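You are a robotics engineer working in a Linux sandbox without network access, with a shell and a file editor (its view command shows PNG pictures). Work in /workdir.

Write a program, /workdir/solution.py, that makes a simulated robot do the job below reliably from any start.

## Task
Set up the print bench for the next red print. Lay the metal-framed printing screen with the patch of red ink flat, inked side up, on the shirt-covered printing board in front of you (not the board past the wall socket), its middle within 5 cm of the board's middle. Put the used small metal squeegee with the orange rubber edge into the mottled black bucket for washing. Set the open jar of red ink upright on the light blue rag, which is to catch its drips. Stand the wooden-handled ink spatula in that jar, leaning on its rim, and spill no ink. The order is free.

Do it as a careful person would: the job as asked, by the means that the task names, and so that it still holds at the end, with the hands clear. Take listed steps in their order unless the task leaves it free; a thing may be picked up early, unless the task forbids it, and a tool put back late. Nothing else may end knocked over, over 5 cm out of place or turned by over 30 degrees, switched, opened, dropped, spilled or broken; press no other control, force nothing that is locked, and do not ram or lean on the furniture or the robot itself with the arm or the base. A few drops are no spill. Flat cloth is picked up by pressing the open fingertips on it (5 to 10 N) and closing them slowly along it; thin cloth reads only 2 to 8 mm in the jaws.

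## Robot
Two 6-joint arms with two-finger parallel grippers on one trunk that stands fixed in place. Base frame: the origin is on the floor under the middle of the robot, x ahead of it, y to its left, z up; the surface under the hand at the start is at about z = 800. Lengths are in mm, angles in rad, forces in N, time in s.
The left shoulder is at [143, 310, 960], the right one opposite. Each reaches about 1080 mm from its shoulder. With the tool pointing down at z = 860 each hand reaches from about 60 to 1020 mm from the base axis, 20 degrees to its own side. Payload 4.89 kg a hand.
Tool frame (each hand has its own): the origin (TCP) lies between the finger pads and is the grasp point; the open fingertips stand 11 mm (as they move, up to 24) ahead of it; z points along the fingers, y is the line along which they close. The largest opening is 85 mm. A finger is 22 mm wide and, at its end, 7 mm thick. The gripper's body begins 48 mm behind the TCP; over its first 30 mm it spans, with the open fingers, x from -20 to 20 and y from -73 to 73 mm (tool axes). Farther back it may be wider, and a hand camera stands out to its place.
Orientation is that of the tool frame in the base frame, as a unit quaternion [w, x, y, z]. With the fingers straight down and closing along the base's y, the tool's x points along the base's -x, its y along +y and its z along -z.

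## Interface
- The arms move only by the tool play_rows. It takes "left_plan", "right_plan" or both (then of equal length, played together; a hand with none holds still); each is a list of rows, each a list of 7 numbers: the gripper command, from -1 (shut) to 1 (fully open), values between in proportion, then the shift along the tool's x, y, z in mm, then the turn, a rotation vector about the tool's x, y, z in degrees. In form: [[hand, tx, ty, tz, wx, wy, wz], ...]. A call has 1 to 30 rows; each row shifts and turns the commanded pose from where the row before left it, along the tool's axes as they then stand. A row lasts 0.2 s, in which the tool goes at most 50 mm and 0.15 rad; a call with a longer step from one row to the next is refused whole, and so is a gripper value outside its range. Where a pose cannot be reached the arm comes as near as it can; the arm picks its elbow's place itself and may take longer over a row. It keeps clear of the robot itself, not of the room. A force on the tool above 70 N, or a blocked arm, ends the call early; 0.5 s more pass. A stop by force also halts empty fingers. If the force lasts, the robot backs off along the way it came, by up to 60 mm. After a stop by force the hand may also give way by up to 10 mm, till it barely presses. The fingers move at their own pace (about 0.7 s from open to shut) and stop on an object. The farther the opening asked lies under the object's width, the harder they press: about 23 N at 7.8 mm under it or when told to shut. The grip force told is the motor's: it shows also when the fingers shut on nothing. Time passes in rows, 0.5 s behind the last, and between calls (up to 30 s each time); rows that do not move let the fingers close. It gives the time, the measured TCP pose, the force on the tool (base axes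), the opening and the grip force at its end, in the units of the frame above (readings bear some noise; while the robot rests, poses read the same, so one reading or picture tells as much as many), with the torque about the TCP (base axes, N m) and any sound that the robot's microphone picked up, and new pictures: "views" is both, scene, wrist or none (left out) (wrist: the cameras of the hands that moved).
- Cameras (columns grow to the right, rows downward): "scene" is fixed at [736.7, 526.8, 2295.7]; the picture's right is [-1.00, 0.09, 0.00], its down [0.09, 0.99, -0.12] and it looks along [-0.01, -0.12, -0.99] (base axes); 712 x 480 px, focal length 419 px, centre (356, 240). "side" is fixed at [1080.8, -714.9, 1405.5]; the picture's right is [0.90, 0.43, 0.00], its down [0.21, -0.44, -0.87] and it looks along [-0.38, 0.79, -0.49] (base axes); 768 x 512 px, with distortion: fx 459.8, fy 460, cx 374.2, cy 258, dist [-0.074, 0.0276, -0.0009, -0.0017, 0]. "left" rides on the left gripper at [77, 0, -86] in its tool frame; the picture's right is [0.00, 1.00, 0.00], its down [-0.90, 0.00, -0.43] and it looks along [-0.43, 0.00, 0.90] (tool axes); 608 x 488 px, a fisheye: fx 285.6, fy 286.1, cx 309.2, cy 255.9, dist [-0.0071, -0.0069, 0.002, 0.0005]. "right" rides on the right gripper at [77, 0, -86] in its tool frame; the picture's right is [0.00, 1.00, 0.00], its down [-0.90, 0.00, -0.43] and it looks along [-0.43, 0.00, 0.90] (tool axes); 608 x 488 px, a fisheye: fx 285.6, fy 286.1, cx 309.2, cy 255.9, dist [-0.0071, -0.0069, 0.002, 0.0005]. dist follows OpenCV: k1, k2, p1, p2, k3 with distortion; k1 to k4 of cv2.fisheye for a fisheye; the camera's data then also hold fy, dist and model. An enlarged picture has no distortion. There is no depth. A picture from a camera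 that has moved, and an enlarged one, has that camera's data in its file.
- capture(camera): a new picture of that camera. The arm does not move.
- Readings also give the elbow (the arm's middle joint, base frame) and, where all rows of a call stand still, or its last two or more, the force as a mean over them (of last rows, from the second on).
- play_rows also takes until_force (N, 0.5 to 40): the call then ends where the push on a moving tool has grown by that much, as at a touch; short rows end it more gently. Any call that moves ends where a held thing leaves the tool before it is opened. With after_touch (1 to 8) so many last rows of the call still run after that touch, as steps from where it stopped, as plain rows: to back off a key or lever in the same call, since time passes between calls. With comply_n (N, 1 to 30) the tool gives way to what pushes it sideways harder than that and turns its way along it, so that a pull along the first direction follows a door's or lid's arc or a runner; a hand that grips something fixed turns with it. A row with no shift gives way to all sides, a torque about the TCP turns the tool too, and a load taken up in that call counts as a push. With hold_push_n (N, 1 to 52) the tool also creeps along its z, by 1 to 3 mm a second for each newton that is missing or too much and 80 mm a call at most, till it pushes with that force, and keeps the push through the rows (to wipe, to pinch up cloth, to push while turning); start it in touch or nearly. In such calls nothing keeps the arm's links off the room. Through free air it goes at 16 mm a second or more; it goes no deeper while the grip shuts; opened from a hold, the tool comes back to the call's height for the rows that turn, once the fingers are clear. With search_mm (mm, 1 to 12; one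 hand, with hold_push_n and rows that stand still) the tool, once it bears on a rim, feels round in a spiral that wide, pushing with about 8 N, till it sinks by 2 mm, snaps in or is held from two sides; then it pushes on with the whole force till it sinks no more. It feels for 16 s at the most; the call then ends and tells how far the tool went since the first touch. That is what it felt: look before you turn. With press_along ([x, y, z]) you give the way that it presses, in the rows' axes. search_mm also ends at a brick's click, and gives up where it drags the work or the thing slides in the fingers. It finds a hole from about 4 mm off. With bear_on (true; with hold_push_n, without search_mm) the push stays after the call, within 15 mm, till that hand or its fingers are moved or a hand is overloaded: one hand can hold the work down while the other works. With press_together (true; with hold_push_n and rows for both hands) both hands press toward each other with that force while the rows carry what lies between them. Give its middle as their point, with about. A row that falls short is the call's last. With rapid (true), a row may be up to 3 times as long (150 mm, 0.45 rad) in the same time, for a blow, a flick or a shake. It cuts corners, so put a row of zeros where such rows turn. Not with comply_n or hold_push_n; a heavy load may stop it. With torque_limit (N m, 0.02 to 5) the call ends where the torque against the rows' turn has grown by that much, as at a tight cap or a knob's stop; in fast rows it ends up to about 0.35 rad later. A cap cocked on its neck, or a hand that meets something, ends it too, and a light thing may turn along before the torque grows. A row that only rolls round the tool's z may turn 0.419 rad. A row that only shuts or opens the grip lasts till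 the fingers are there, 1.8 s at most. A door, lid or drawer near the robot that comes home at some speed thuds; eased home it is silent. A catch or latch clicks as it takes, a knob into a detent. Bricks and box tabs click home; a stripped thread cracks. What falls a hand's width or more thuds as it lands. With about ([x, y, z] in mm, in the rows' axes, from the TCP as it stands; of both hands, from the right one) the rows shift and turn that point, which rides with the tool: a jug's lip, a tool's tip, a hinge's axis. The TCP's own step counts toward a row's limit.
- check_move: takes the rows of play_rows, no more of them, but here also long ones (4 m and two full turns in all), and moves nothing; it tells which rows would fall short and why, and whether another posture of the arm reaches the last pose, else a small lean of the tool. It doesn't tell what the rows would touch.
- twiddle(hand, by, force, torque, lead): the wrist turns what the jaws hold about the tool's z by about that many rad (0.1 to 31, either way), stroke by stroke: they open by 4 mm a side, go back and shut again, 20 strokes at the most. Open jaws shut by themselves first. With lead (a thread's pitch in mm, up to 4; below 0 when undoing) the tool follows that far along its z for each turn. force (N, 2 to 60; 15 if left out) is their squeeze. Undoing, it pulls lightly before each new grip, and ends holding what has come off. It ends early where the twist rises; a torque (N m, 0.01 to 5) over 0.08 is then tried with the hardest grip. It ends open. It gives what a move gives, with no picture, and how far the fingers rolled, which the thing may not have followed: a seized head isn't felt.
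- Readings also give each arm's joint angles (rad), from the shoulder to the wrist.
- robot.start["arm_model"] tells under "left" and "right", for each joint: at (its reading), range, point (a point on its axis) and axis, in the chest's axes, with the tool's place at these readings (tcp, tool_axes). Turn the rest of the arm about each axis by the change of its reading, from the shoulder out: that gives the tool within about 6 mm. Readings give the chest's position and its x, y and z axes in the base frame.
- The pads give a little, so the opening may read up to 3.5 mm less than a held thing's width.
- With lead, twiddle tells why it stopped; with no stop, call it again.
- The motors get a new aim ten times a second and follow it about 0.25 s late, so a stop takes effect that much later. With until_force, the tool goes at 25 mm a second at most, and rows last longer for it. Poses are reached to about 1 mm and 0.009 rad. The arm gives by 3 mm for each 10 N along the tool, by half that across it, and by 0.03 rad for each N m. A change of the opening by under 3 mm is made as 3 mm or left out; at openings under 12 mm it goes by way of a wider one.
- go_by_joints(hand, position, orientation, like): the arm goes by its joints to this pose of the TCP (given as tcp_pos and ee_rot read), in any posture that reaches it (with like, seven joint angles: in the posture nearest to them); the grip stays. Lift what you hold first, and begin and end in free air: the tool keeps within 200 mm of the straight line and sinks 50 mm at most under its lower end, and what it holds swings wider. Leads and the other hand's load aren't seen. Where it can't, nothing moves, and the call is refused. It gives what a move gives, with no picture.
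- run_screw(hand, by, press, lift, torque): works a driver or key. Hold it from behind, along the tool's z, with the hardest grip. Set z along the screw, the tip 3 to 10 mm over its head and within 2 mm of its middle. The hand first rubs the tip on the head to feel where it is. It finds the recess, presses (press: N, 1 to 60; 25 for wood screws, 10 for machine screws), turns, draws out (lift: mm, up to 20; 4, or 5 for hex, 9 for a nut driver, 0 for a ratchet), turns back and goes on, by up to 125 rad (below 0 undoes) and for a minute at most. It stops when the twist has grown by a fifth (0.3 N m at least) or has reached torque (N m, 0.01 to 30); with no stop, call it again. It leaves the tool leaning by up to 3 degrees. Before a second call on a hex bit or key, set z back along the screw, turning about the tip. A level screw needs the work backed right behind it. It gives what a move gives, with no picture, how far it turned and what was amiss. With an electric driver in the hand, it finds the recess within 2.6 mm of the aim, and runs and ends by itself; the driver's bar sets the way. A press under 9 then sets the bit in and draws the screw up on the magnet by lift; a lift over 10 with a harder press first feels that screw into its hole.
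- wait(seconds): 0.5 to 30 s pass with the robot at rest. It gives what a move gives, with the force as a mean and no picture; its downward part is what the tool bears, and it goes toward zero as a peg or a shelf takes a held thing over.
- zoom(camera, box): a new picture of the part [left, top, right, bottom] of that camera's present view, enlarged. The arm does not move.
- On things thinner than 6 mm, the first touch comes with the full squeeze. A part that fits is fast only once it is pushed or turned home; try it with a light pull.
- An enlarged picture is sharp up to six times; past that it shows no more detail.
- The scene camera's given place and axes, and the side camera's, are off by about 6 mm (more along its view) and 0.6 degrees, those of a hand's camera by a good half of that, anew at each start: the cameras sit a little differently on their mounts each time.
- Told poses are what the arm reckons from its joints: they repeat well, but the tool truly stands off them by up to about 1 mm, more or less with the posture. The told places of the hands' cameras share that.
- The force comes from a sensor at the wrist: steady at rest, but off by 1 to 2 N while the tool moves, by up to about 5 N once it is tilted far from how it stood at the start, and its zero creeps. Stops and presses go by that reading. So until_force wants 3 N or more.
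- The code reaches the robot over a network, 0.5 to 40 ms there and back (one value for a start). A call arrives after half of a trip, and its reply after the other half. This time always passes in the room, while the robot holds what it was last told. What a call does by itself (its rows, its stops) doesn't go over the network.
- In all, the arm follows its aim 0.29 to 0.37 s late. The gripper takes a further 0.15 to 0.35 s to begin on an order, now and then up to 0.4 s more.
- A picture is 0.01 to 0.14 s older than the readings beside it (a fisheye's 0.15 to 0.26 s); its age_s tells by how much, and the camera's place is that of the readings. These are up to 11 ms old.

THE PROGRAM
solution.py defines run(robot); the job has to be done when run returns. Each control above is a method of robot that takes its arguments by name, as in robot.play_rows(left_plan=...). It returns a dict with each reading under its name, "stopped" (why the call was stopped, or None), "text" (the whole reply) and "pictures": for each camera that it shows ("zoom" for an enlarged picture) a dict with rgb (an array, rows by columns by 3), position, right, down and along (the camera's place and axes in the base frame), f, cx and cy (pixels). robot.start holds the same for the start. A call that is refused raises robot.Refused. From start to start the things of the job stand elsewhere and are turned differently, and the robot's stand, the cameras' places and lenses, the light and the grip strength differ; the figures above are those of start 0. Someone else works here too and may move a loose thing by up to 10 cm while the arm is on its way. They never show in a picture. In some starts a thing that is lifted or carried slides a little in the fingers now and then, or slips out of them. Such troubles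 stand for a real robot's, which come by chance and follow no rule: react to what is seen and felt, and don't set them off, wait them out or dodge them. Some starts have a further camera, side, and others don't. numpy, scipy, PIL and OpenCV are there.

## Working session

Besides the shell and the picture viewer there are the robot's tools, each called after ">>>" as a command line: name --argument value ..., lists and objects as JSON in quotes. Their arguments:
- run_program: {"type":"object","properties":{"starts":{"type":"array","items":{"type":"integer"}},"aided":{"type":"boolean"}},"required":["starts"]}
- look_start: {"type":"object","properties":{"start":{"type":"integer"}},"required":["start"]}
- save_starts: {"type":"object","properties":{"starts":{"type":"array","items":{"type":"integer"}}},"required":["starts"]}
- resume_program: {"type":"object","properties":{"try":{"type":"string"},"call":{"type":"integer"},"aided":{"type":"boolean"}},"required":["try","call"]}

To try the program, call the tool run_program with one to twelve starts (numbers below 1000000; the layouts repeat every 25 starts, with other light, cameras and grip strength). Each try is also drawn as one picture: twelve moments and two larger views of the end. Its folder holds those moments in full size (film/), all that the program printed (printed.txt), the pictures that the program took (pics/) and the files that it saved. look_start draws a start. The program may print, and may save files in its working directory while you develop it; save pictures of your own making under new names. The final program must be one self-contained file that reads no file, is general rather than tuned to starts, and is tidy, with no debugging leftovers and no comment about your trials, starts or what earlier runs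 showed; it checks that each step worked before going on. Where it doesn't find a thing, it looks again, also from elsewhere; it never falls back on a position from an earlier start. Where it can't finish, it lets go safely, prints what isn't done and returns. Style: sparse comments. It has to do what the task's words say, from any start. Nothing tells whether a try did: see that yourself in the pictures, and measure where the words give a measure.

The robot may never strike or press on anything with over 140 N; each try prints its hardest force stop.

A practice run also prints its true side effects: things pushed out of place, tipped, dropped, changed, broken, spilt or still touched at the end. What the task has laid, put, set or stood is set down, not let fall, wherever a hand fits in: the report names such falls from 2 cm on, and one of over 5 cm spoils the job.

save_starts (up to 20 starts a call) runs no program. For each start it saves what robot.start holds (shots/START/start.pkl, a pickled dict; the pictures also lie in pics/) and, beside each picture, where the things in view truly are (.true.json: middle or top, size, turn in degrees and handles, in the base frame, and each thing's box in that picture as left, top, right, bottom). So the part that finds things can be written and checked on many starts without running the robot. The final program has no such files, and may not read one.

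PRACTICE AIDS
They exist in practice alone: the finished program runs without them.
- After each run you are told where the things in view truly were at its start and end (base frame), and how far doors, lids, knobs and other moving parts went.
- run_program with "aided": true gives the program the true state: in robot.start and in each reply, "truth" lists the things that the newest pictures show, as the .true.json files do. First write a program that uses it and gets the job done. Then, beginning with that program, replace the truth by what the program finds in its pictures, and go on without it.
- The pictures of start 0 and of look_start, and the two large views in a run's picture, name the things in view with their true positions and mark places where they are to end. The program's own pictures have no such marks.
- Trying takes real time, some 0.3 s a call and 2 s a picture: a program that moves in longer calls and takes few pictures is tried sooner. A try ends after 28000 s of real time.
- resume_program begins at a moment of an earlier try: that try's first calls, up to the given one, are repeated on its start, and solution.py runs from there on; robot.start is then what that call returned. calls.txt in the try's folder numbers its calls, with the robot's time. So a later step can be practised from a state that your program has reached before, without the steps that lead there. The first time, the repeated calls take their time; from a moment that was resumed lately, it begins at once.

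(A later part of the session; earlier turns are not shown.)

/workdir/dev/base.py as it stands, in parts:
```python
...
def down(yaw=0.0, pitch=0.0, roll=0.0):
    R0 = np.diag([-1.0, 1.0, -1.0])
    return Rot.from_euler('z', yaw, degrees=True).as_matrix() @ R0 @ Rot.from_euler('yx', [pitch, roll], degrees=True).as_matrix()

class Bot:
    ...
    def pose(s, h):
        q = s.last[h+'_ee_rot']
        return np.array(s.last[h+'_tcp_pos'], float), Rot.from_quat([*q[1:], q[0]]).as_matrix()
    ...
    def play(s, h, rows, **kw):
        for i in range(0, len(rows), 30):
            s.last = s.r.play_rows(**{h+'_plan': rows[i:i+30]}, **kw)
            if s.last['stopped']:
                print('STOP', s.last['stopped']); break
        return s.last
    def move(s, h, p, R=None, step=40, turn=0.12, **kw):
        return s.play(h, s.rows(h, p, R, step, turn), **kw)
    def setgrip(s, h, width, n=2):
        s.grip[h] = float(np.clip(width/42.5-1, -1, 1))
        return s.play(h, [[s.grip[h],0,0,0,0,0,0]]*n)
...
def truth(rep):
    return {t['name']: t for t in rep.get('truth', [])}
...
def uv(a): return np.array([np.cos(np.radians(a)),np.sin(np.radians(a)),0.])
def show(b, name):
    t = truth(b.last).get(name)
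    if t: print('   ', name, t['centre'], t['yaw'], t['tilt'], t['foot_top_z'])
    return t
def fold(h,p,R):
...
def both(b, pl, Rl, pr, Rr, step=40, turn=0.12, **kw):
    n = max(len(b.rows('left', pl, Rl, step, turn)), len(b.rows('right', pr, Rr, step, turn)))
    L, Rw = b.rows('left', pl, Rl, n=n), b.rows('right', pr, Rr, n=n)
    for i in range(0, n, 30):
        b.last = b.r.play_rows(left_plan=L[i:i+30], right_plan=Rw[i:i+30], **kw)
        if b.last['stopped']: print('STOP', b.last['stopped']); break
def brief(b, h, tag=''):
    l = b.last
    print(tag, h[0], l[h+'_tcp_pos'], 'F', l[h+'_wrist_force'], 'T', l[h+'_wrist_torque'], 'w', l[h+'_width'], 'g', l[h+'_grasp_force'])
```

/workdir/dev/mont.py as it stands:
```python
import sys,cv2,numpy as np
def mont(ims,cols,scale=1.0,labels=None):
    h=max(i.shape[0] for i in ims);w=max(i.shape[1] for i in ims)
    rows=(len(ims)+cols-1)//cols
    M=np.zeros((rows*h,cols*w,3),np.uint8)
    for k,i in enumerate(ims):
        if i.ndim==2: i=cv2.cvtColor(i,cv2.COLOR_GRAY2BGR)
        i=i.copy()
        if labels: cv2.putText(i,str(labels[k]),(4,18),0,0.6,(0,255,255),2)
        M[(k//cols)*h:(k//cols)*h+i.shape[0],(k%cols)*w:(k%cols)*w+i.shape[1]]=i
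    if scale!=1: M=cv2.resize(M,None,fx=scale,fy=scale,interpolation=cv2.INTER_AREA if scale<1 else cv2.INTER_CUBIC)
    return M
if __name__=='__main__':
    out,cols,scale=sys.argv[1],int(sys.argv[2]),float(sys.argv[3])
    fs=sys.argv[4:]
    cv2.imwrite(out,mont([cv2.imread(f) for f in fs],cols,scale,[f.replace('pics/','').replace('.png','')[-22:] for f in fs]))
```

View /workdir/runs/010_start7/film.png

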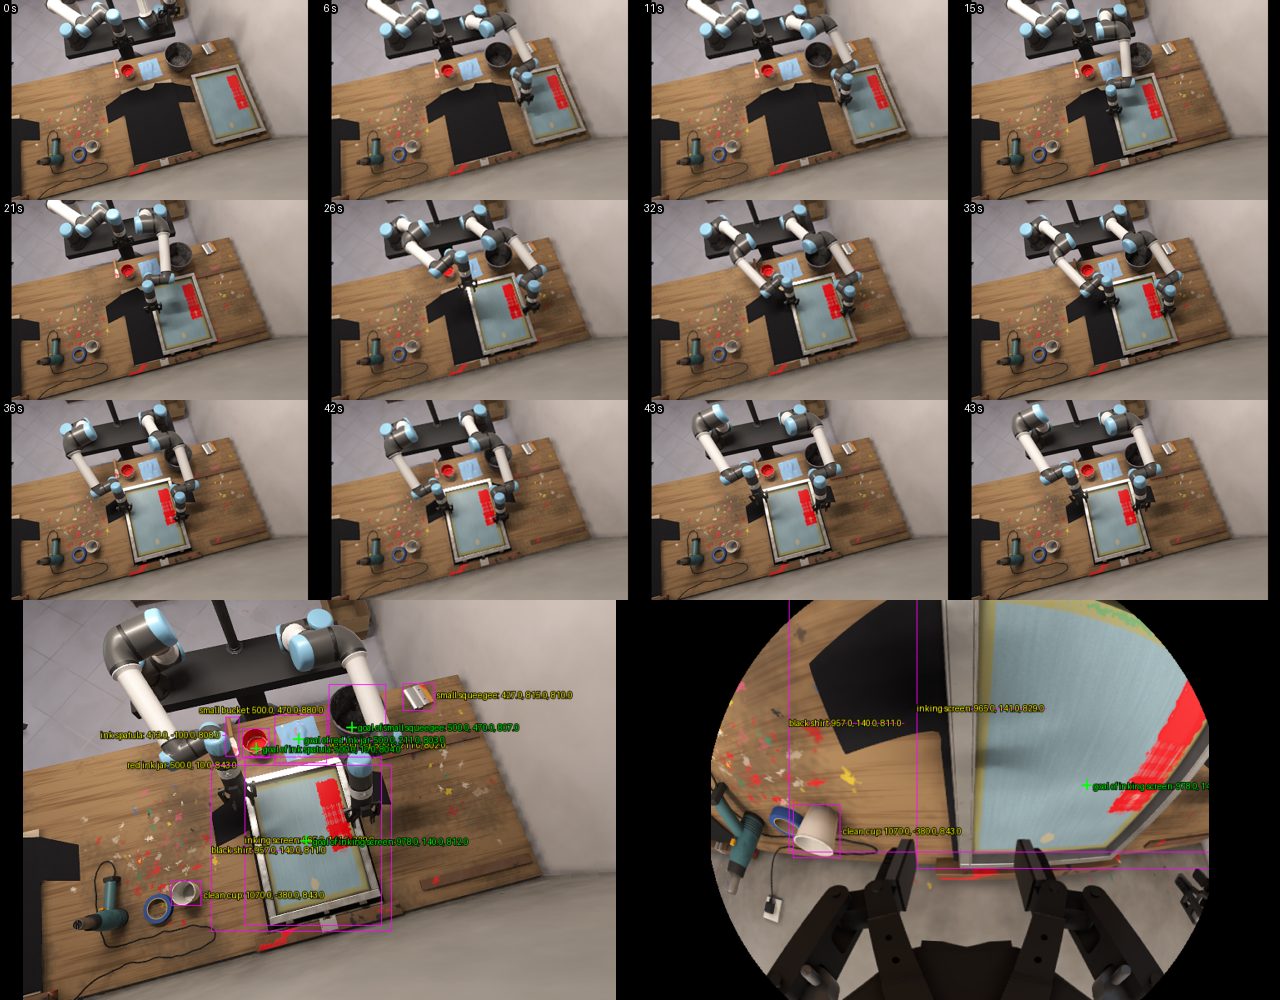

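```bash
cd /workdir; cat > dev/e9.py <<'EOF'
def run(robot):
    b = Bot(robot); h='right'
    T = truth(robot.start); c = np.array(T['left platen']['top']); J = np.array(T['red ink jar']['centre']); G=np.array(T['wiping rag']['centre']); S=np.array(T['ink spatula']['centre'])
    b.move('left',[520,c[1]+500,1200],down(0))
    R = down(0)
    b.grip[h]=34/42.5-1
    g = np.array([J[0],J[1]-54,880.])
    b.move(h,[J[0]+20,J[1],1060],R,views='wrist')
    b.move(h,g+[0,0,50],R); b.move(h,g,R,step=10); brief(b,h,'at')
    b.setgrip(h,0,3); brief(b,h,'shut')
    b.move(h,g+[0,0,24],R,step=6,views='both'); brief(b,h,'up'); show(b,'red ink jar')
    e = np.array([G[0],G[1]-54,904.])
    b.move(h,e,R,step=15,views='scene'); brief(b,h,'over'); show(b,'red ink jar')
    b.move(h,e-[0,0,30],R,step=2,until_force=6,views='scene'); brief(b,h,'down'); show(b,'red ink jar')
    b.setgrip(h,30); b.move(h,e+[0,0,40],R,step=15); b.move(h,[G[0]+20,G[1],1060],R,views='wrist'); t=show(b,'red ink jar'); J=np.array(t['centre'])
    tilt=20; R=down(0,tilt)
    grasp=np.array([S[0]-57,S[1],803+26.3]); grasp[0]+=18*np.sin(np.radians(tilt))
    b.grip[h]=50/42.5-1
    b.move(h,grasp+[60,0,170],R,views='wrist'); b.move(h,grasp+[0,0,40],R); b.move(h,grasp,R,step=8,until_force=5); brief(b,h,'at'); print(fold(h,*b.pose(h)))
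    b.setgrip(h,0,3); brief(b,h,'shut')
    p0,R0=b.pose(h); tip=R0.T@(np.array([S[0]+103,S[1],803])-p0)
    b.move(h,grasp+[40,0,170],R,step=20,views='both'); brief(b,h,'up'); show(b,'ink spatula')
    az=-90
    def hold(ang,tipat):
        Rr=Rot.from_euler('ZY',[az,ang],degrees=True).as_matrix()@R0
        return np.array(tipat)-Rr@tip, Rr
    J[2]=0
    b.move(h,*hold(50,J+22*uv(az)+[0,0,905]),step=30,views='both'); show(b,'ink spatula')
    b.move(h,*hold(50,J+22*uv(az)+[0,0,815]),step=15,views='both'); show(b,'ink spatula'); brief(b,h,'in')
    b.move(h,*hold(50,J+22*uv(az)+[0,0,790]),step=2,until_force=3,views='both'); show(b,'ink spatula'); brief(b,h,'touch'); show(b,'red ink jar')
    b.setgrip(h,45); p,R=b.pose(h); b.move(h,p-60*R[:,2],R,step=15,views='both'); show(b,'ink spatula')
    b.move(h,[J[0]+20,J[1],1100],down(0),views='both'); show(b,'ink spatula')
    b.last=robot.wait(seconds=10)
EOF
cat dev/base.py dev/e9.py > solution.py
```

```text
(no output)
```

>>> run_program --starts '[1,14]' --aided true

```text
start 1: the program ran to its end; ended at 59 s after 23 calls; force stops 0; side effects: none; picture: runs/011_start1/film.png
truly, at the start (base frame, mm): inking screen middle [981.0, 730.0, 827.0], turned -90.0 degrees; left platen top [978.0, 90.0, 812.0], turned -90.0 degrees; small squeegee middle [488.0, 897.0, 810.0], turned 1.0 degrees; small bucket middle [488.0, 487.0, 880.0], turned 67.0 degrees; red ink jar middle [531.0, -256.0, 843.0], turned -164.0 degrees; wiping rag middle [500.0, 161.0, 802.0], its own corners [[395.0, 248.0, 800.0], [410.0, 57.0, 800.0], [601.0, 76.0, 800.0], [585.0, 265.0, 800.0]], 96% lying open; ink spatula middle [413.0, -150.0, 808.0], turned 0.0 degrees; red jar top [531.0, -256.0, 804.0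], turned -164.0 degrees
truly, at the end (base frame, mm): inking screen middle [981.0, 730.0, 827.0], turned -90.0 degrees; left platen top [978.0, 90.0, 812.0], turned -90.0 degrees; small squeegee middle [488.0, 897.0, 810.0], turned 1.0 degrees; small bucket middle [488.0, 487.0, 880.0], turned 67.0 degrees; red ink jar middle [500.0, 154.0, 843.0], turned -165.0 degrees; wiping rag middle [501.0, 163.0, 801.0], its own corners [[394.0, 253.0, 800.0], [409.0, 58.0, 800.0], [602.0, 77.0, 800.0], [589.0, 269.0, 800.0]], 100% lying open; ink spatula middle [502.0, 185.0, 878.0], turned -91.0 degrees; red jar top [500.0, 154.0, 805.0], turned -165.0 degrees
at r [531.5, -310.1, 879.8] F [-0.5, 0.5, 0.5] T [-0.07, -0.07, 0.0] w 34.4 g 0.0
shut r [531.8, -308.6, 882.7] F [-0.4, 2.5, 6.1] T [0.79, -0.02, 0.04] w 3.3 g 34.6
up r [530.5, -310.7, 900.7] F [0.3, 0.9, -2.5] T [-0.22, 0.03, -0.01] w 3.0 g 33.9
    red ink jar [531.0, -263.0, 859.0] -165.0 6 [809.0, 909.0]
over r [499.7, 106.9, 903.9] F [-0.3, 0.3, -1.6] T [-0.14, -0.08, 0.0] w 3.0 g 34.3
    red ink jar [500.0, 155.0, 863.0] -165.0 5 [814.0, 911.0]
STOP stopped in row 13 (right hand): the force on the tool changed by as much as was asked; the commanded pose now lies on the row's line, as far along as the tool got
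down r [500.1, 106.7, 886.3] F [0.6, 0.7, -1.0] T [-0.09, 0.07, 0.0] w 3.0 g 33.8
    red ink jar [500.0, 156.0, 846.0] -165.0 4 [799.0, 893.0]
    red ink jar [501.0, 155.0, 843.0] -165.0 0 [801.0, 886.0]
at r [362.6, -150.3, 828.9] F [-0.9, -0.1, 1.0] T [0.01, -0.17, -0.03] w 50.0 g 0.1
(np.float64(0.32), np.float64(0.21), 379)
shut r [362.7, -150.3, 829.0] F [-0.9, -0.2, 1.0] T [0.03, -0.14, -0.04] w 21.8 g 38.5
up r [400.4, -148.9, 999.8] F [-0.8, 0.4, 0.6] T [-0.05, -0.14, -0.01] w 21.8 g 38.9
    ink spatula [451.0, -149.0, 979.0] 0.0 0 [970.0, 988.0]
    ink spatula [503.0, 194.0, 986.0] -90.0 50 [902.0, 1070.0]
    ink spatula [502.0, 195.0, 897.0] -90.0 50 [813.0, 981.0]
in r [501.3, 211.8, 948.9] F [-0.3, 2.2, -0.1] T [-0.1, 0.15, -0.03] w 21.8 g 38.3
STOP stopped in row 9 (right hand): the force on the tool changed by as much as was asked; the commanded pose now lies on the row's line, as far along as the tool got
    ink spatula [503.0, 195.0, 885.0] -90.0 50 [801.0, 969.0]
touch r [501.5, 211.5, 937.0] F [-0.4, 2.0, 0.4] T [-0.16, 0.14, -0.02] w 21.8 g 38.8
    red ink jar [501.0, 155.0, 843.0] -165.0 0 [801.0, 886.0]
    ink spatula [502.0, 185.0, 878.0] -91.0 44 [800.0, 955.0]
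    ink spatula [502.0, 185.0, 878.0] -91.0 44 [800.0, 955.0]

start 14: the program ran to its end; ended at 58 s after 23 calls; force stops 0; side effects: none; picture: runs/011_start14/film.png
truly, at the start (base frame, mm): inking screen middle [881.0, 530.0, 827.0], turned -90.0 degrees; left platen top [878.0, -110.0, 812.0], turned -90.0 degrees; small squeegee middle [439.0, 718.0, 810.0], turned 175.0 degrees; small bucket middle [367.0, 287.0, 880.0], turned -176.0 degrees; red ink jar middle [388.0, -223.0, 843.0], turned 83.0 degrees; wiping rag middle [400.0, -39.0, 802.0], its own corners [[295.0, 48.0, 800.0], [310.0, -143.0, 800.0], [501.0, -124.0, 800.0], [485.0, 65.0, 800.0]], 96% lying open; ink spatula middle [313.0, -350.0, 808.0], turned 0.0 degrees; red jar top [388.0, -223.0, 804.0], turned 83.0 degrees
truly, at the end (base frame, mm): inking screen middle [881.0, 530.0, 827.0], turned -90.0 degrees; left platen top [878.0, -110.0, 812.0], turned -90.0 degrees; small squeegee middle [439.0, 718.0, 810.0], turned 175.0 degrees; small bucket middle [367.0, 287.0, 880.0], turned -176.0 degrees; red ink jar middle [402.0, -44.0, 843.0], turned 78.0 degrees; wiping rag middle [400.0, -39.0, 801.0], its own corners [[294.0, 50.0, 800.0], [309.0, -144.0, 800.0], [502.0, -125.0, 800.0], [487.0, 68.0, 800.0]], 99% lying open; ink spatula middle [402.0, -13.0, 878.0], turned -88.0 degrees; red jar top [402.0, -44.0, 805.0], turned 78.0 degrees
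at r [388.5, -276.6, 879.4] F [-0.1, 0.2, 0.1] T [0.0, -0.01, 0.01] w 34.3 g 0.1
shut r [388.4, -276.2, 881.2] F [-1.5, 1.4, 5.4] T [0.67, -0.01, 0.15] w 5.1 g 29.2
up r [388.1, -277.1, 902.5] F [-0.2, 0.1, -2.5] T [-0.11, -0.04, -0.01] w 4.8 g 28.6
    red ink jar [390.0, -229.0, 860.0] 80.0 6 [811.0, 909.0]
over r [400.5, -92.9, 903.5] F [-0.3, 0.3, -2.0] T [-0.13, -0.04, 0.0] w 4.8 g 28.6
    red ink jar [402.0, -44.0, 863.0] 80.0 5 [815.0, 911.0]
STOP stopped in row 13 (right hand): the force on the tool changed by as much as was asked; the commanded pose now lies on the row's line, as far along as the tool got
down r [400.7, -92.7, 885.6] F [0.3, 0.4, -0.3] T [-0.05, -0.03, -0.04] w 4.8 g 28.5
    red ink jar [403.0, -43.0, 846.0] 80.0 4 [800.0, 892.0]
    red ink jar [402.0, -43.0, 843.0] 78.0 0 [801.0, 886.0]
at r [262.1, -350.3, 829.6] F [-0.5, -0.1, 0.7] T [0.03, -0.11, 0.01] w 50.0 g 0.0
(np.float64(-0.23), np.float64(-0.25), 212)
shut r [262.1, -350.4, 829.4] F [-0.7, -0.2, 0.6] T [0.05, -0.1, -0.01] w 22.1 g 30.9
up r [302.3, -350.5, 999.7] F [-0.6, -0.1, -0.4] T [0.02, -0.06, -0.02] w 22.1 g 31.2
    ink spatula [353.0, -350.0, 978.0] 0.0 0 [970.0, 986.0]
    ink spatula [402.0, -2.0, 989.0] -90.0 50 [904.0, 1073.0]
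    ink spatula [403.0, -2.0, 897.0] -89.0 50 [813.0, 981.0]
in r [402.5, 14.4, 949.4] F [-0.6, -1.0, 0.5] T [-0.02, -0.02, 0.04] w 22.1 g 31.0
STOP stopped in row 9 (right hand): the force on the tool changed by as much as was asked; the commanded pose now lies on the row's line, as far along as the tool got
    ink spatula [402.0, -3.0, 885.0] -89.0 50 [801.0, 968.0]
touch r [401.2, 13.3, 937.0] F [-0.5, -2.4, 0.6] T [0.01, -0.01, 0.06] w 22.1 g 31.1
    red ink jar [402.0, -43.0, 843.0] 78.0 0 [801.0, 886.0]
    ink spatula [402.0, -13.0, 878.0] -88.0 44 [800.0, 955.0]
    ink spatula [402.0, -13.0, 878.0] -88.0 44 [800.0, 955.0]
```

```bash
cd /workdir; ls runs/011_start1/pics | grep png | tr '\n' ' '; python dev/mont.py dev/m1.png 3 0.75 $(ls runs/011_start1/pics/*_right.png | tail -n +2)
```

```text
000_left.png 000_right.png 000_scene.png 000_side.png 002_right.png 007_right.png 007_scene.png 008_scene.png 009_scene.png 012_right.png 013_right.png 019_right.png 019_scene.png 020_right.png 020_scene.png 021_right.png 021_scene.png 022_right.png 022_scene.png 024_right.png 024_scene.png 025_right.png 025_scene.png 
```

View /workdir/dev/m1.png

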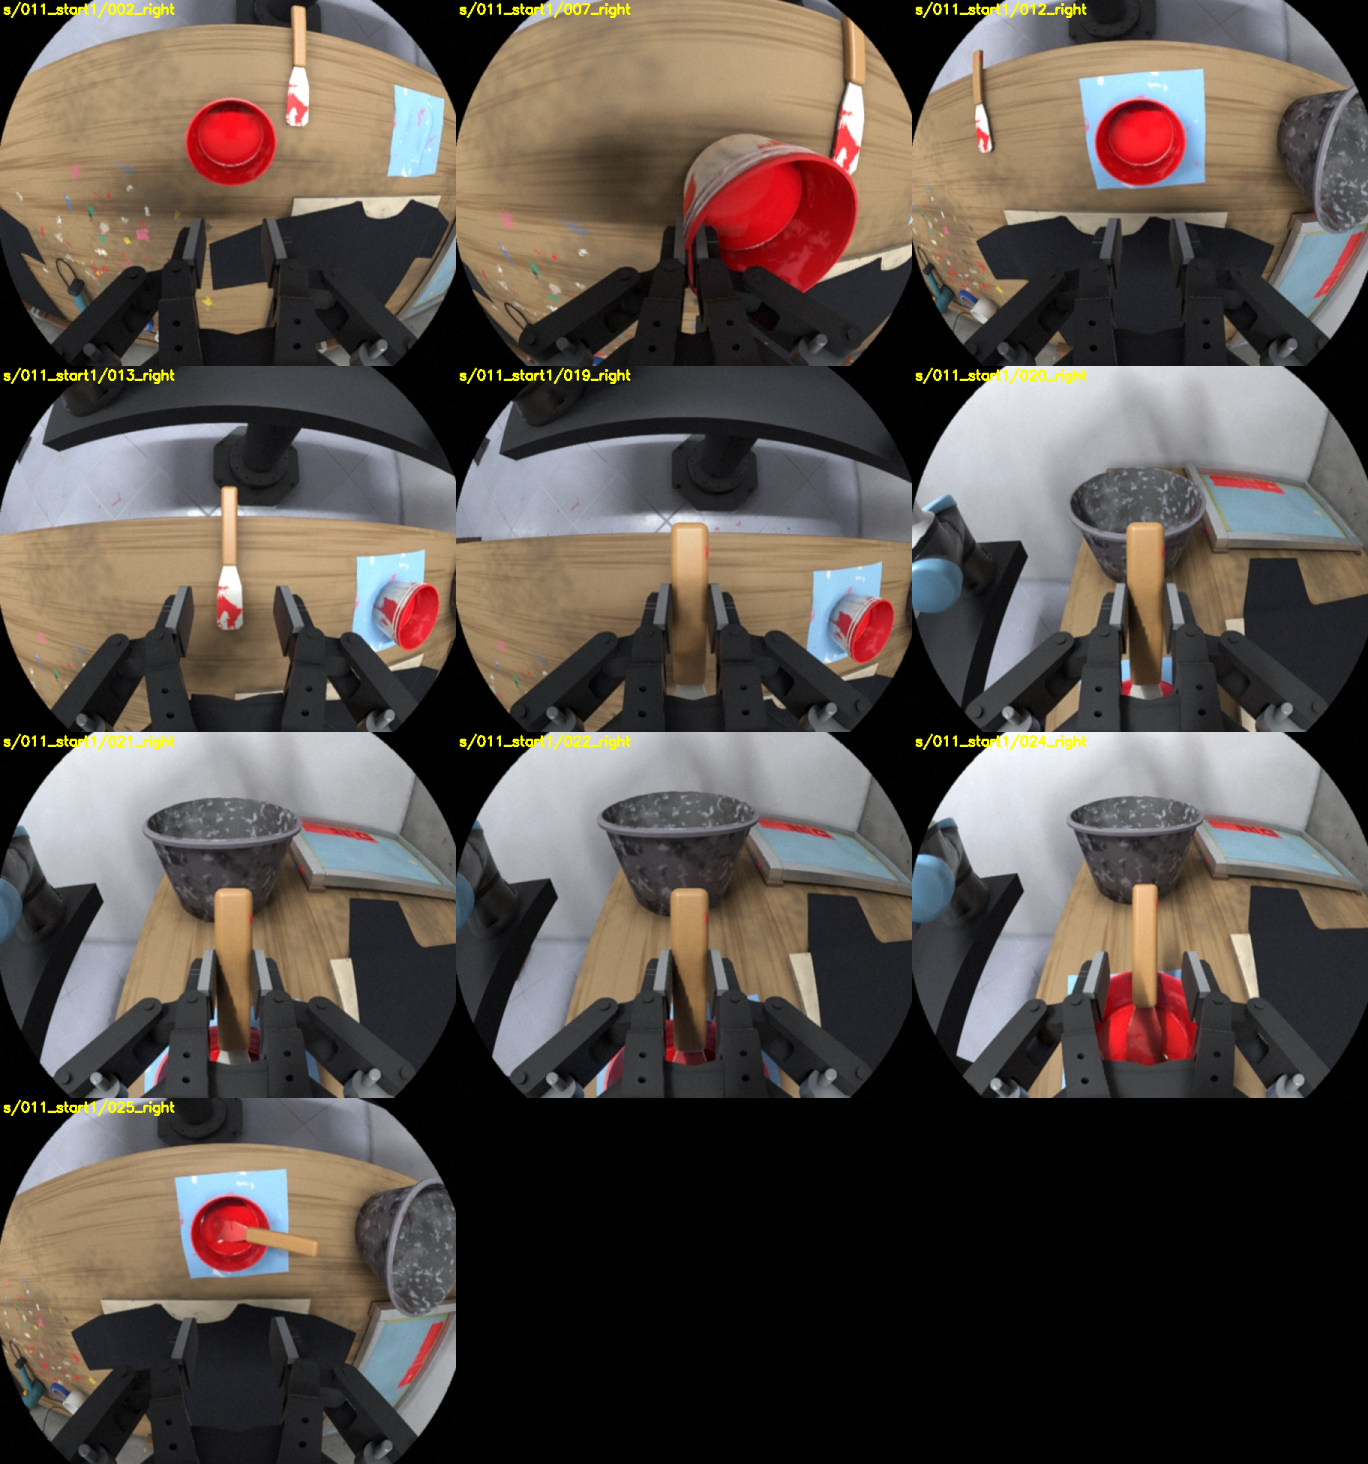

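```bash
cd /workdir; cat > dev/e10.py <<'EOF'
def run(robot):
    b = Bot(robot); h='left'
    T = truth(robot.start); c = np.array(T['left platen']['top']); t=T['small squeegee']
    edge=c[0]-613; wall=c[1]+900
    b.move(h,[t['centre'][0],t['centre'][1]-40,1100],down(90))
    for force,width,turn,shift in ((8,80,45,0),(14,80,-45,0),(20,80,45,0),(14,80,-45,-60),(14,50,45,60),(14,0,-45,-60),(20,0,45,0)):
        q=np.array(t['centre']); q[2]=0
        y0=(t['yaw']+90-10)%180+10-(180 if (t['yaw']+80)%180+10+turn>200 else 0)
        tip=q+4*uv(t['yaw']+90)+[0,0,818]
        b.grip[h]=width/42.5-1
        b.move(h,tip+[0,0,60],down(y0)); b.move(h,tip+[0,0,30],down(y0))
        b.move(h,tip+[0,0,0],down(y0),step=2,until_force=4); p=b.pose(h)[0]
        b.play(h,[[b.grip[h],0,0,0,0,0,0]]*4,hold_push_n=force); brief(b,h,'press')
        p=b.pose(h)[0]
        b.move(h,p+[shift,0,0],down(y0+turn),turn=0.08,step=10,hold_push_n=force); brief(b,h,'turned')
        b.move(h,[p[0]+shift,p[1]-30,1000],down(y0+turn),views='wrist'); n=truth(b.last)['small squeegee']
        print('==',force,width,turn,shift,'got',(n['yaw']-t['yaw']+180)%360-180,np.array(n['centre'])-t['centre'],n['tilt']); t=n
EOF
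cat dev/base.py dev/e10.py > solution.py
```

```text
(no output)
```

>>> run_program --starts '[4,19]' --aided true

```text
start 4: the program ran to its end; ended at 77 s after 43 calls; force stops 0; side effects: none; picture: runs/012_start4/film.png
truly, at the start (base frame, mm): inking screen middle [981.0, 730.0, 827.0], turned -90.0 degrees; left platen top [978.0, 90.0, 812.0], turned -90.0 degrees; small squeegee middle [480.0, 756.0, 810.0], turned -72.0 degrees; small bucket middle [449.0, 444.0, 880.0], turned 170.0 degrees; red ink jar middle [463.0, -31.0, 843.0], turned -153.0 degrees; wiping rag middle [500.0, 161.0, 802.0], its own corners [[395.0, 248.0, 800.0], [410.0, 57.0, 800.0], [601.0, 76.0, 800.0], [585.0, 265.0, 800.0]], 96% lying open; ink spatula middle [413.0, -150.0, 808.0], turned 0.0 degrees; red jar top [463.0, -31.0, 804.0], turned -153.0 degrees
truly, at the end (base frame, mm): inking screen middle [981.0, 730.0, 827.0], turned -90.0 degrees; left platen top [978.0, 90.0, 812.0], turned -90.0 degrees; small squeegee middle [415.0, 750.0, 810.0], turned -70.0 degrees; small bucket middle [449.0, 444.0, 880.0], turned 170.0 degrees; red ink jar middle [463.0, -31.0, 843.0], turned -153.0 degrees; wiping rag middle [500.0, 161.0, 802.0], its own corners [[395.0, 248.0, 800.0], [410.0, 57.0, 800.0], [601.0, 76.0, 800.0], [585.0, 265.0, 800.0]], 96% lying open; ink spatula middle [413.0, -150.0, 808.0], turned 0.0 degrees; red jar top [463.0, -31.0, 804.0], turned -153.0 degrees
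 commanded pose now lies on the row's line, as far along as the tool got
press l [482.1, 754.5, 832.0] F [0.1, -1.4, 15.1] T [-0.19, 0.07, -0.12] w 78.5 g 7.3
STOP stopped in row 3 (left hand): the held thing left the tool; the commanded pose is now the measured one
turned l [483.4, 755.3, 831.2] F [0.3, 0.1, 0.6] T [-0.01, 0.03, 0.02] w 81.2 g 0.0
== 14 80 -45 0 got -3.0 [-1.  0.  0.] 4
STOP stopped in row 12 (left hand): the force on the tool changed by as much as was asked; the commanded pose now lies on the row's line, as far along as the tool got
press l [481.2, 753.5, 828.8] F [-1.7, -2.2, 19.0] T [-0.19, 0.14, 0.01] w 85.5 g 13.1
STOP stopped in row 3 (left hand): the held thing left the tool; the commanded pose is now the measured one
turned l [481.7, 755.6, 831.1] F [0.4, -1.3, 2.0] T [0.09, 0.17, 0.03] w 79.9 g 0.2
== 20 80 45 0 got 6.0 [ 2. -2.  0.] 4
STOP stopped in row 11 (left hand): the force on the tool changed by as much as was asked; the commanded pose now lies on the row's line, as far along as the tool got
press l [483.0, 751.8, 831.4] F [-0.7, -0.3, 8.8] T [-0.2, -0.09, -0.02] w 79.9 g 0.0
turned l [423.2, 752.4, 831.8] F [2.3, -0.2, 13.2] T [-0.2, 0.15, 0.17] w 78.5 g 5.9
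STOP stopped in row 3 (left hand): the held thing left the tool; the commanded pose is now the measured one
== 14 80 -45 -60 got -43.0 [-61.  -1.   0.] 4
STOP stopped in row 7 (left hand): the force on the tool changed by as much as was asked; the commanded pose now lies on the row's line, as far along as the tool got
press l [422.8, 748.6, 839.4] F [-0.7, -1.6, 13.0] T [-0.21, 0.2, 0.02] w 50.8 g 2.5
turned l [483.3, 749.4, 839.0] F [3.0, -0.1, 9.3] T [0.01, 0.19, 0.03] w 50.2 g 0.0
== 14 50 45 60 got 42.0 [56.  2.  0.] 4
STOP stopped in row 5 (left hand): the force on the tool changed by as much as was asked; the commanded pose now lies on the row's line, as far along as the tool got
press l [477.5, 752.3, 842.2] F [-1.9, -2.4, 14.8] T [-0.14, 0.12, 0.03] w 0.0 g 21.6
turned l [419.3, 752.6, 842.4] F [5.1, -2.0, 13.9] T [0.01, 0.04, 0.07] w 0.0 g 22.3
== 14 0 -45 -60 got -36.0 [-60.   3.   0.] 4
STOP stopped in row 5 (left hand): the force on the tool changed by as much as was asked; the commanded pose now lies on the row's line, as far along as the tool got
press l [419.0, 753.3, 842.2] F [-1.3, -3.0, 18.5] T [-0.15, 0.19, 0.01] w 0.0 g 21.7
turned l [418.1, 756.8, 842.1] F [-4.7, 5.7, 20.4] T [-0.05, 0.29, -0.15] w 0.0 g 22.0
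== 20 0 45 0 got 0.0 [ 0. -2.  0.] 4

start 19: the program ran to its end; ended at 82 s after 43 calls; force stops 0; side effects: none; picture: runs/012_start19/film.png
truly, at the start (base frame, mm): inking screen middle [931.0, 680.0, 827.0], turned -90.0 degrees; left platen top [928.0, 40.0, 812.0], turned -90.0 degrees; small squeegee middle [479.0, 784.0, 810.0], turned 89.0 degrees; small bucket middle [475.0, 442.0, 880.0], turned 175.0 degrees; red ink jar middle [432.0, -83.0, 843.0], turned 118.0 degrees; wiping rag middle [450.0, 111.0, 802.0], its own corners [[345.0, 198.0, 800.0], [360.0, 7.0, 800.0], [551.0, 26.0, 800.0], [535.0, 215.0, 800.0]], 96% lying open; ink spatula middle [363.0, -200.0, 808.0], turned 0.0 degrees; red jar top [432.0, -83.0, 804.0], turned 118.0 degrees
truly, at the end (base frame, mm): inking screen middle [931.0, 680.0, 827.0], turned -90.0 degrees; left platen top [928.0, 40.0, 812.0], turned -90.0 degrees; small squeegee middle [416.0, 788.0, 810.0], turned 88.0 degrees; small bucket middle [475.0, 442.0, 880.0], turned 175.0 degrees; red ink jar middle [432.0, -83.0, 843.0], turned 118.0 degrees; wiping rag middle [450.0, 111.0, 802.0], its own corners [[345.0, 198.0, 800.0], [360.0, 7.0, 800.0], [551.0, 26.0, 800.0], [535.0, 215.0, 800.0]], 96% lying open; ink spatula middle [363.0, -200.0, 808.0], turned 0.0 degrees; red jar top [432.0, -83.0, 804.0], turned 118.0 degrees
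ded pose now lies on the row's line, as far along as the tool got
press l [475.6, 784.6, 829.8] F [-2.0, -2.4, 12.2] T [-0.1, -0.01, -0.01] w 82.8 g 5.0
STOP stopped in row 10 (left hand): the held thing left the tool; the commanded pose is now the measured one
turned l [475.8, 785.8, 831.6] F [0.5, 0.2, 0.3] T [-0.04, 0.06, 0.01] w 80.8 g 0.0
== 14 80 -45 0 got -42.0 [ 3. -2.  0.] 4
STOP stopped in row 11 (left hand): the force on the tool changed by as much as was asked; the commanded pose now lies on the row's line, as far along as the tool got
press l [477.0, 785.9, 830.9] F [-3.6, -1.8, 21.3] T [-0.23, -0.2, 0.0] w 80.0 g 9.3
turned l [478.1, 786.0, 830.8] F [-0.1, -1.6, 20.0] T [0.04, -0.17, -0.49] w 80.4 g 9.6
== 20 80 45 0 got 42.0 [0. 5. 0.] 4
STOP stopped in row 12 (left hand): the force on the tool changed by as much as was asked; the commanded pose now lies on the row's line, as far along as the tool got
press l [478.0, 787.9, 831.5] F [-3.1, -2.8, 17.0] T [0.04, -0.16, 0.01] w 78.4 g 6.8
turned l [419.8, 789.8, 831.6] F [4.5, -1.2, 13.9] T [0.17, -0.15, 0.04] w 78.4 g 6.0
STOP stopped in row 3 (left hand): the held thing left the tool; the commanded pose is now the measured one
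== 14 80 -45 -60 got -44.0 [-57.  -2.   0.] 4
STOP stopped in row 7 (left hand): the force on the tool changed by as much as was asked; the commanded pose now lies on the row's line, as far along as the tool got
press l [420.1, 788.3, 839.6] F [-2.2, -2.4, 15.0] T [-0.07, -0.12, 0.02] w 47.2 g 3.3
STOP stopped in row 10 (left hand): the held thing left the tool; the commanded pose is now the measured one
turned l [467.6, 788.9, 839.4] F [0.2, 0.4, 1.6] T [-0.08, 0.05, 0.0] w 50.0 g 0.5
== 14 50 45 60 got 36.0 [48.  2.  0.] 4
STOP stopped in row 6 (left hand): the force on the tool changed by as much as was asked; the commanded pose now lies on the row's line, as far along as the tool got
press l [468.9, 788.0, 841.9] F [-2.3, -2.6, 14.2] T [-0.04, -0.05, 0.0] w 0.0 g 30.4
turned l [410.4, 788.3, 841.9] F [4.8, 0.8, 13.1] T [-0.02, -0.26, 0.03] w 0.0 g 30.0
== 14 0 -45 -60 got -35.0 [-56.  -4.   0.] 4
STOP stopped in row 6 (left hand): the force on the tool changed by as much as was asked; the commanded pose now lies on the row's line, as far along as the tool got
press l [411.5, 786.8, 842.0] F [-1.5, -2.7, 18.2] T [-0.13, -0.01, -0.01] w 0.0 g 29.8
turned l [412.6, 784.9, 841.9] F [0.6, -7.1, 20.0] T [-0.08, -0.19, -0.07] w 0.0 g 29.8
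== 20 0 45 0 got 0.0 [0. 2. 0.] 4
```

```bash
cd /workdir; cat > dev/e11.py <<'EOF'
def run(robot):
    b = Bot(robot); T = truth(robot.start); rng=np.random.default_rng(int(abs(robot.start['left_tcp_pos'][0])*10))
    both(b,[380,450,1250],down(0),[380,-100,1250],down(0),views='scene'); T.update(truth(b.last))
    def at(n,d,j=15):
        t=T[n]; p=np.array(t.get('centre',t.get('top'))); return np.array([p[0]+d[0]+rng.uniform(-j,j),p[1]+d[1]+rng.uniform(-j,j),d[2]])
    both(b,at('small squeegee',(0,-35,1150)),down(90),at('ink spatula',(70,0,1030)),down(0))
    both(b,at('small squeegee',(0,-35,1030)),down(90),at('ink spatula',(70,0,1030)),down(0),views='wrist')
    both(b,at('small squeegee',(0,-35,1180)),down(90),at('red ink jar',(40,0,1050)),down(0))
    both(b,at('small bucket',(60,40,1200)),down(0),at('red ink jar',(40,0,1050)),down(0),views='wrist')
    both(b,at('inking screen',(-130,-100,1150)),down(0,-10),at('wiping rag',(40,0,1050)),down(0),views='wrist')
    b.move('right',at('left platen',(-230,-80,1120)),down(0,-15),views='wrist')
EOF
cat dev/base.py dev/e11.py > solution.py
```

```text
(no output)
```

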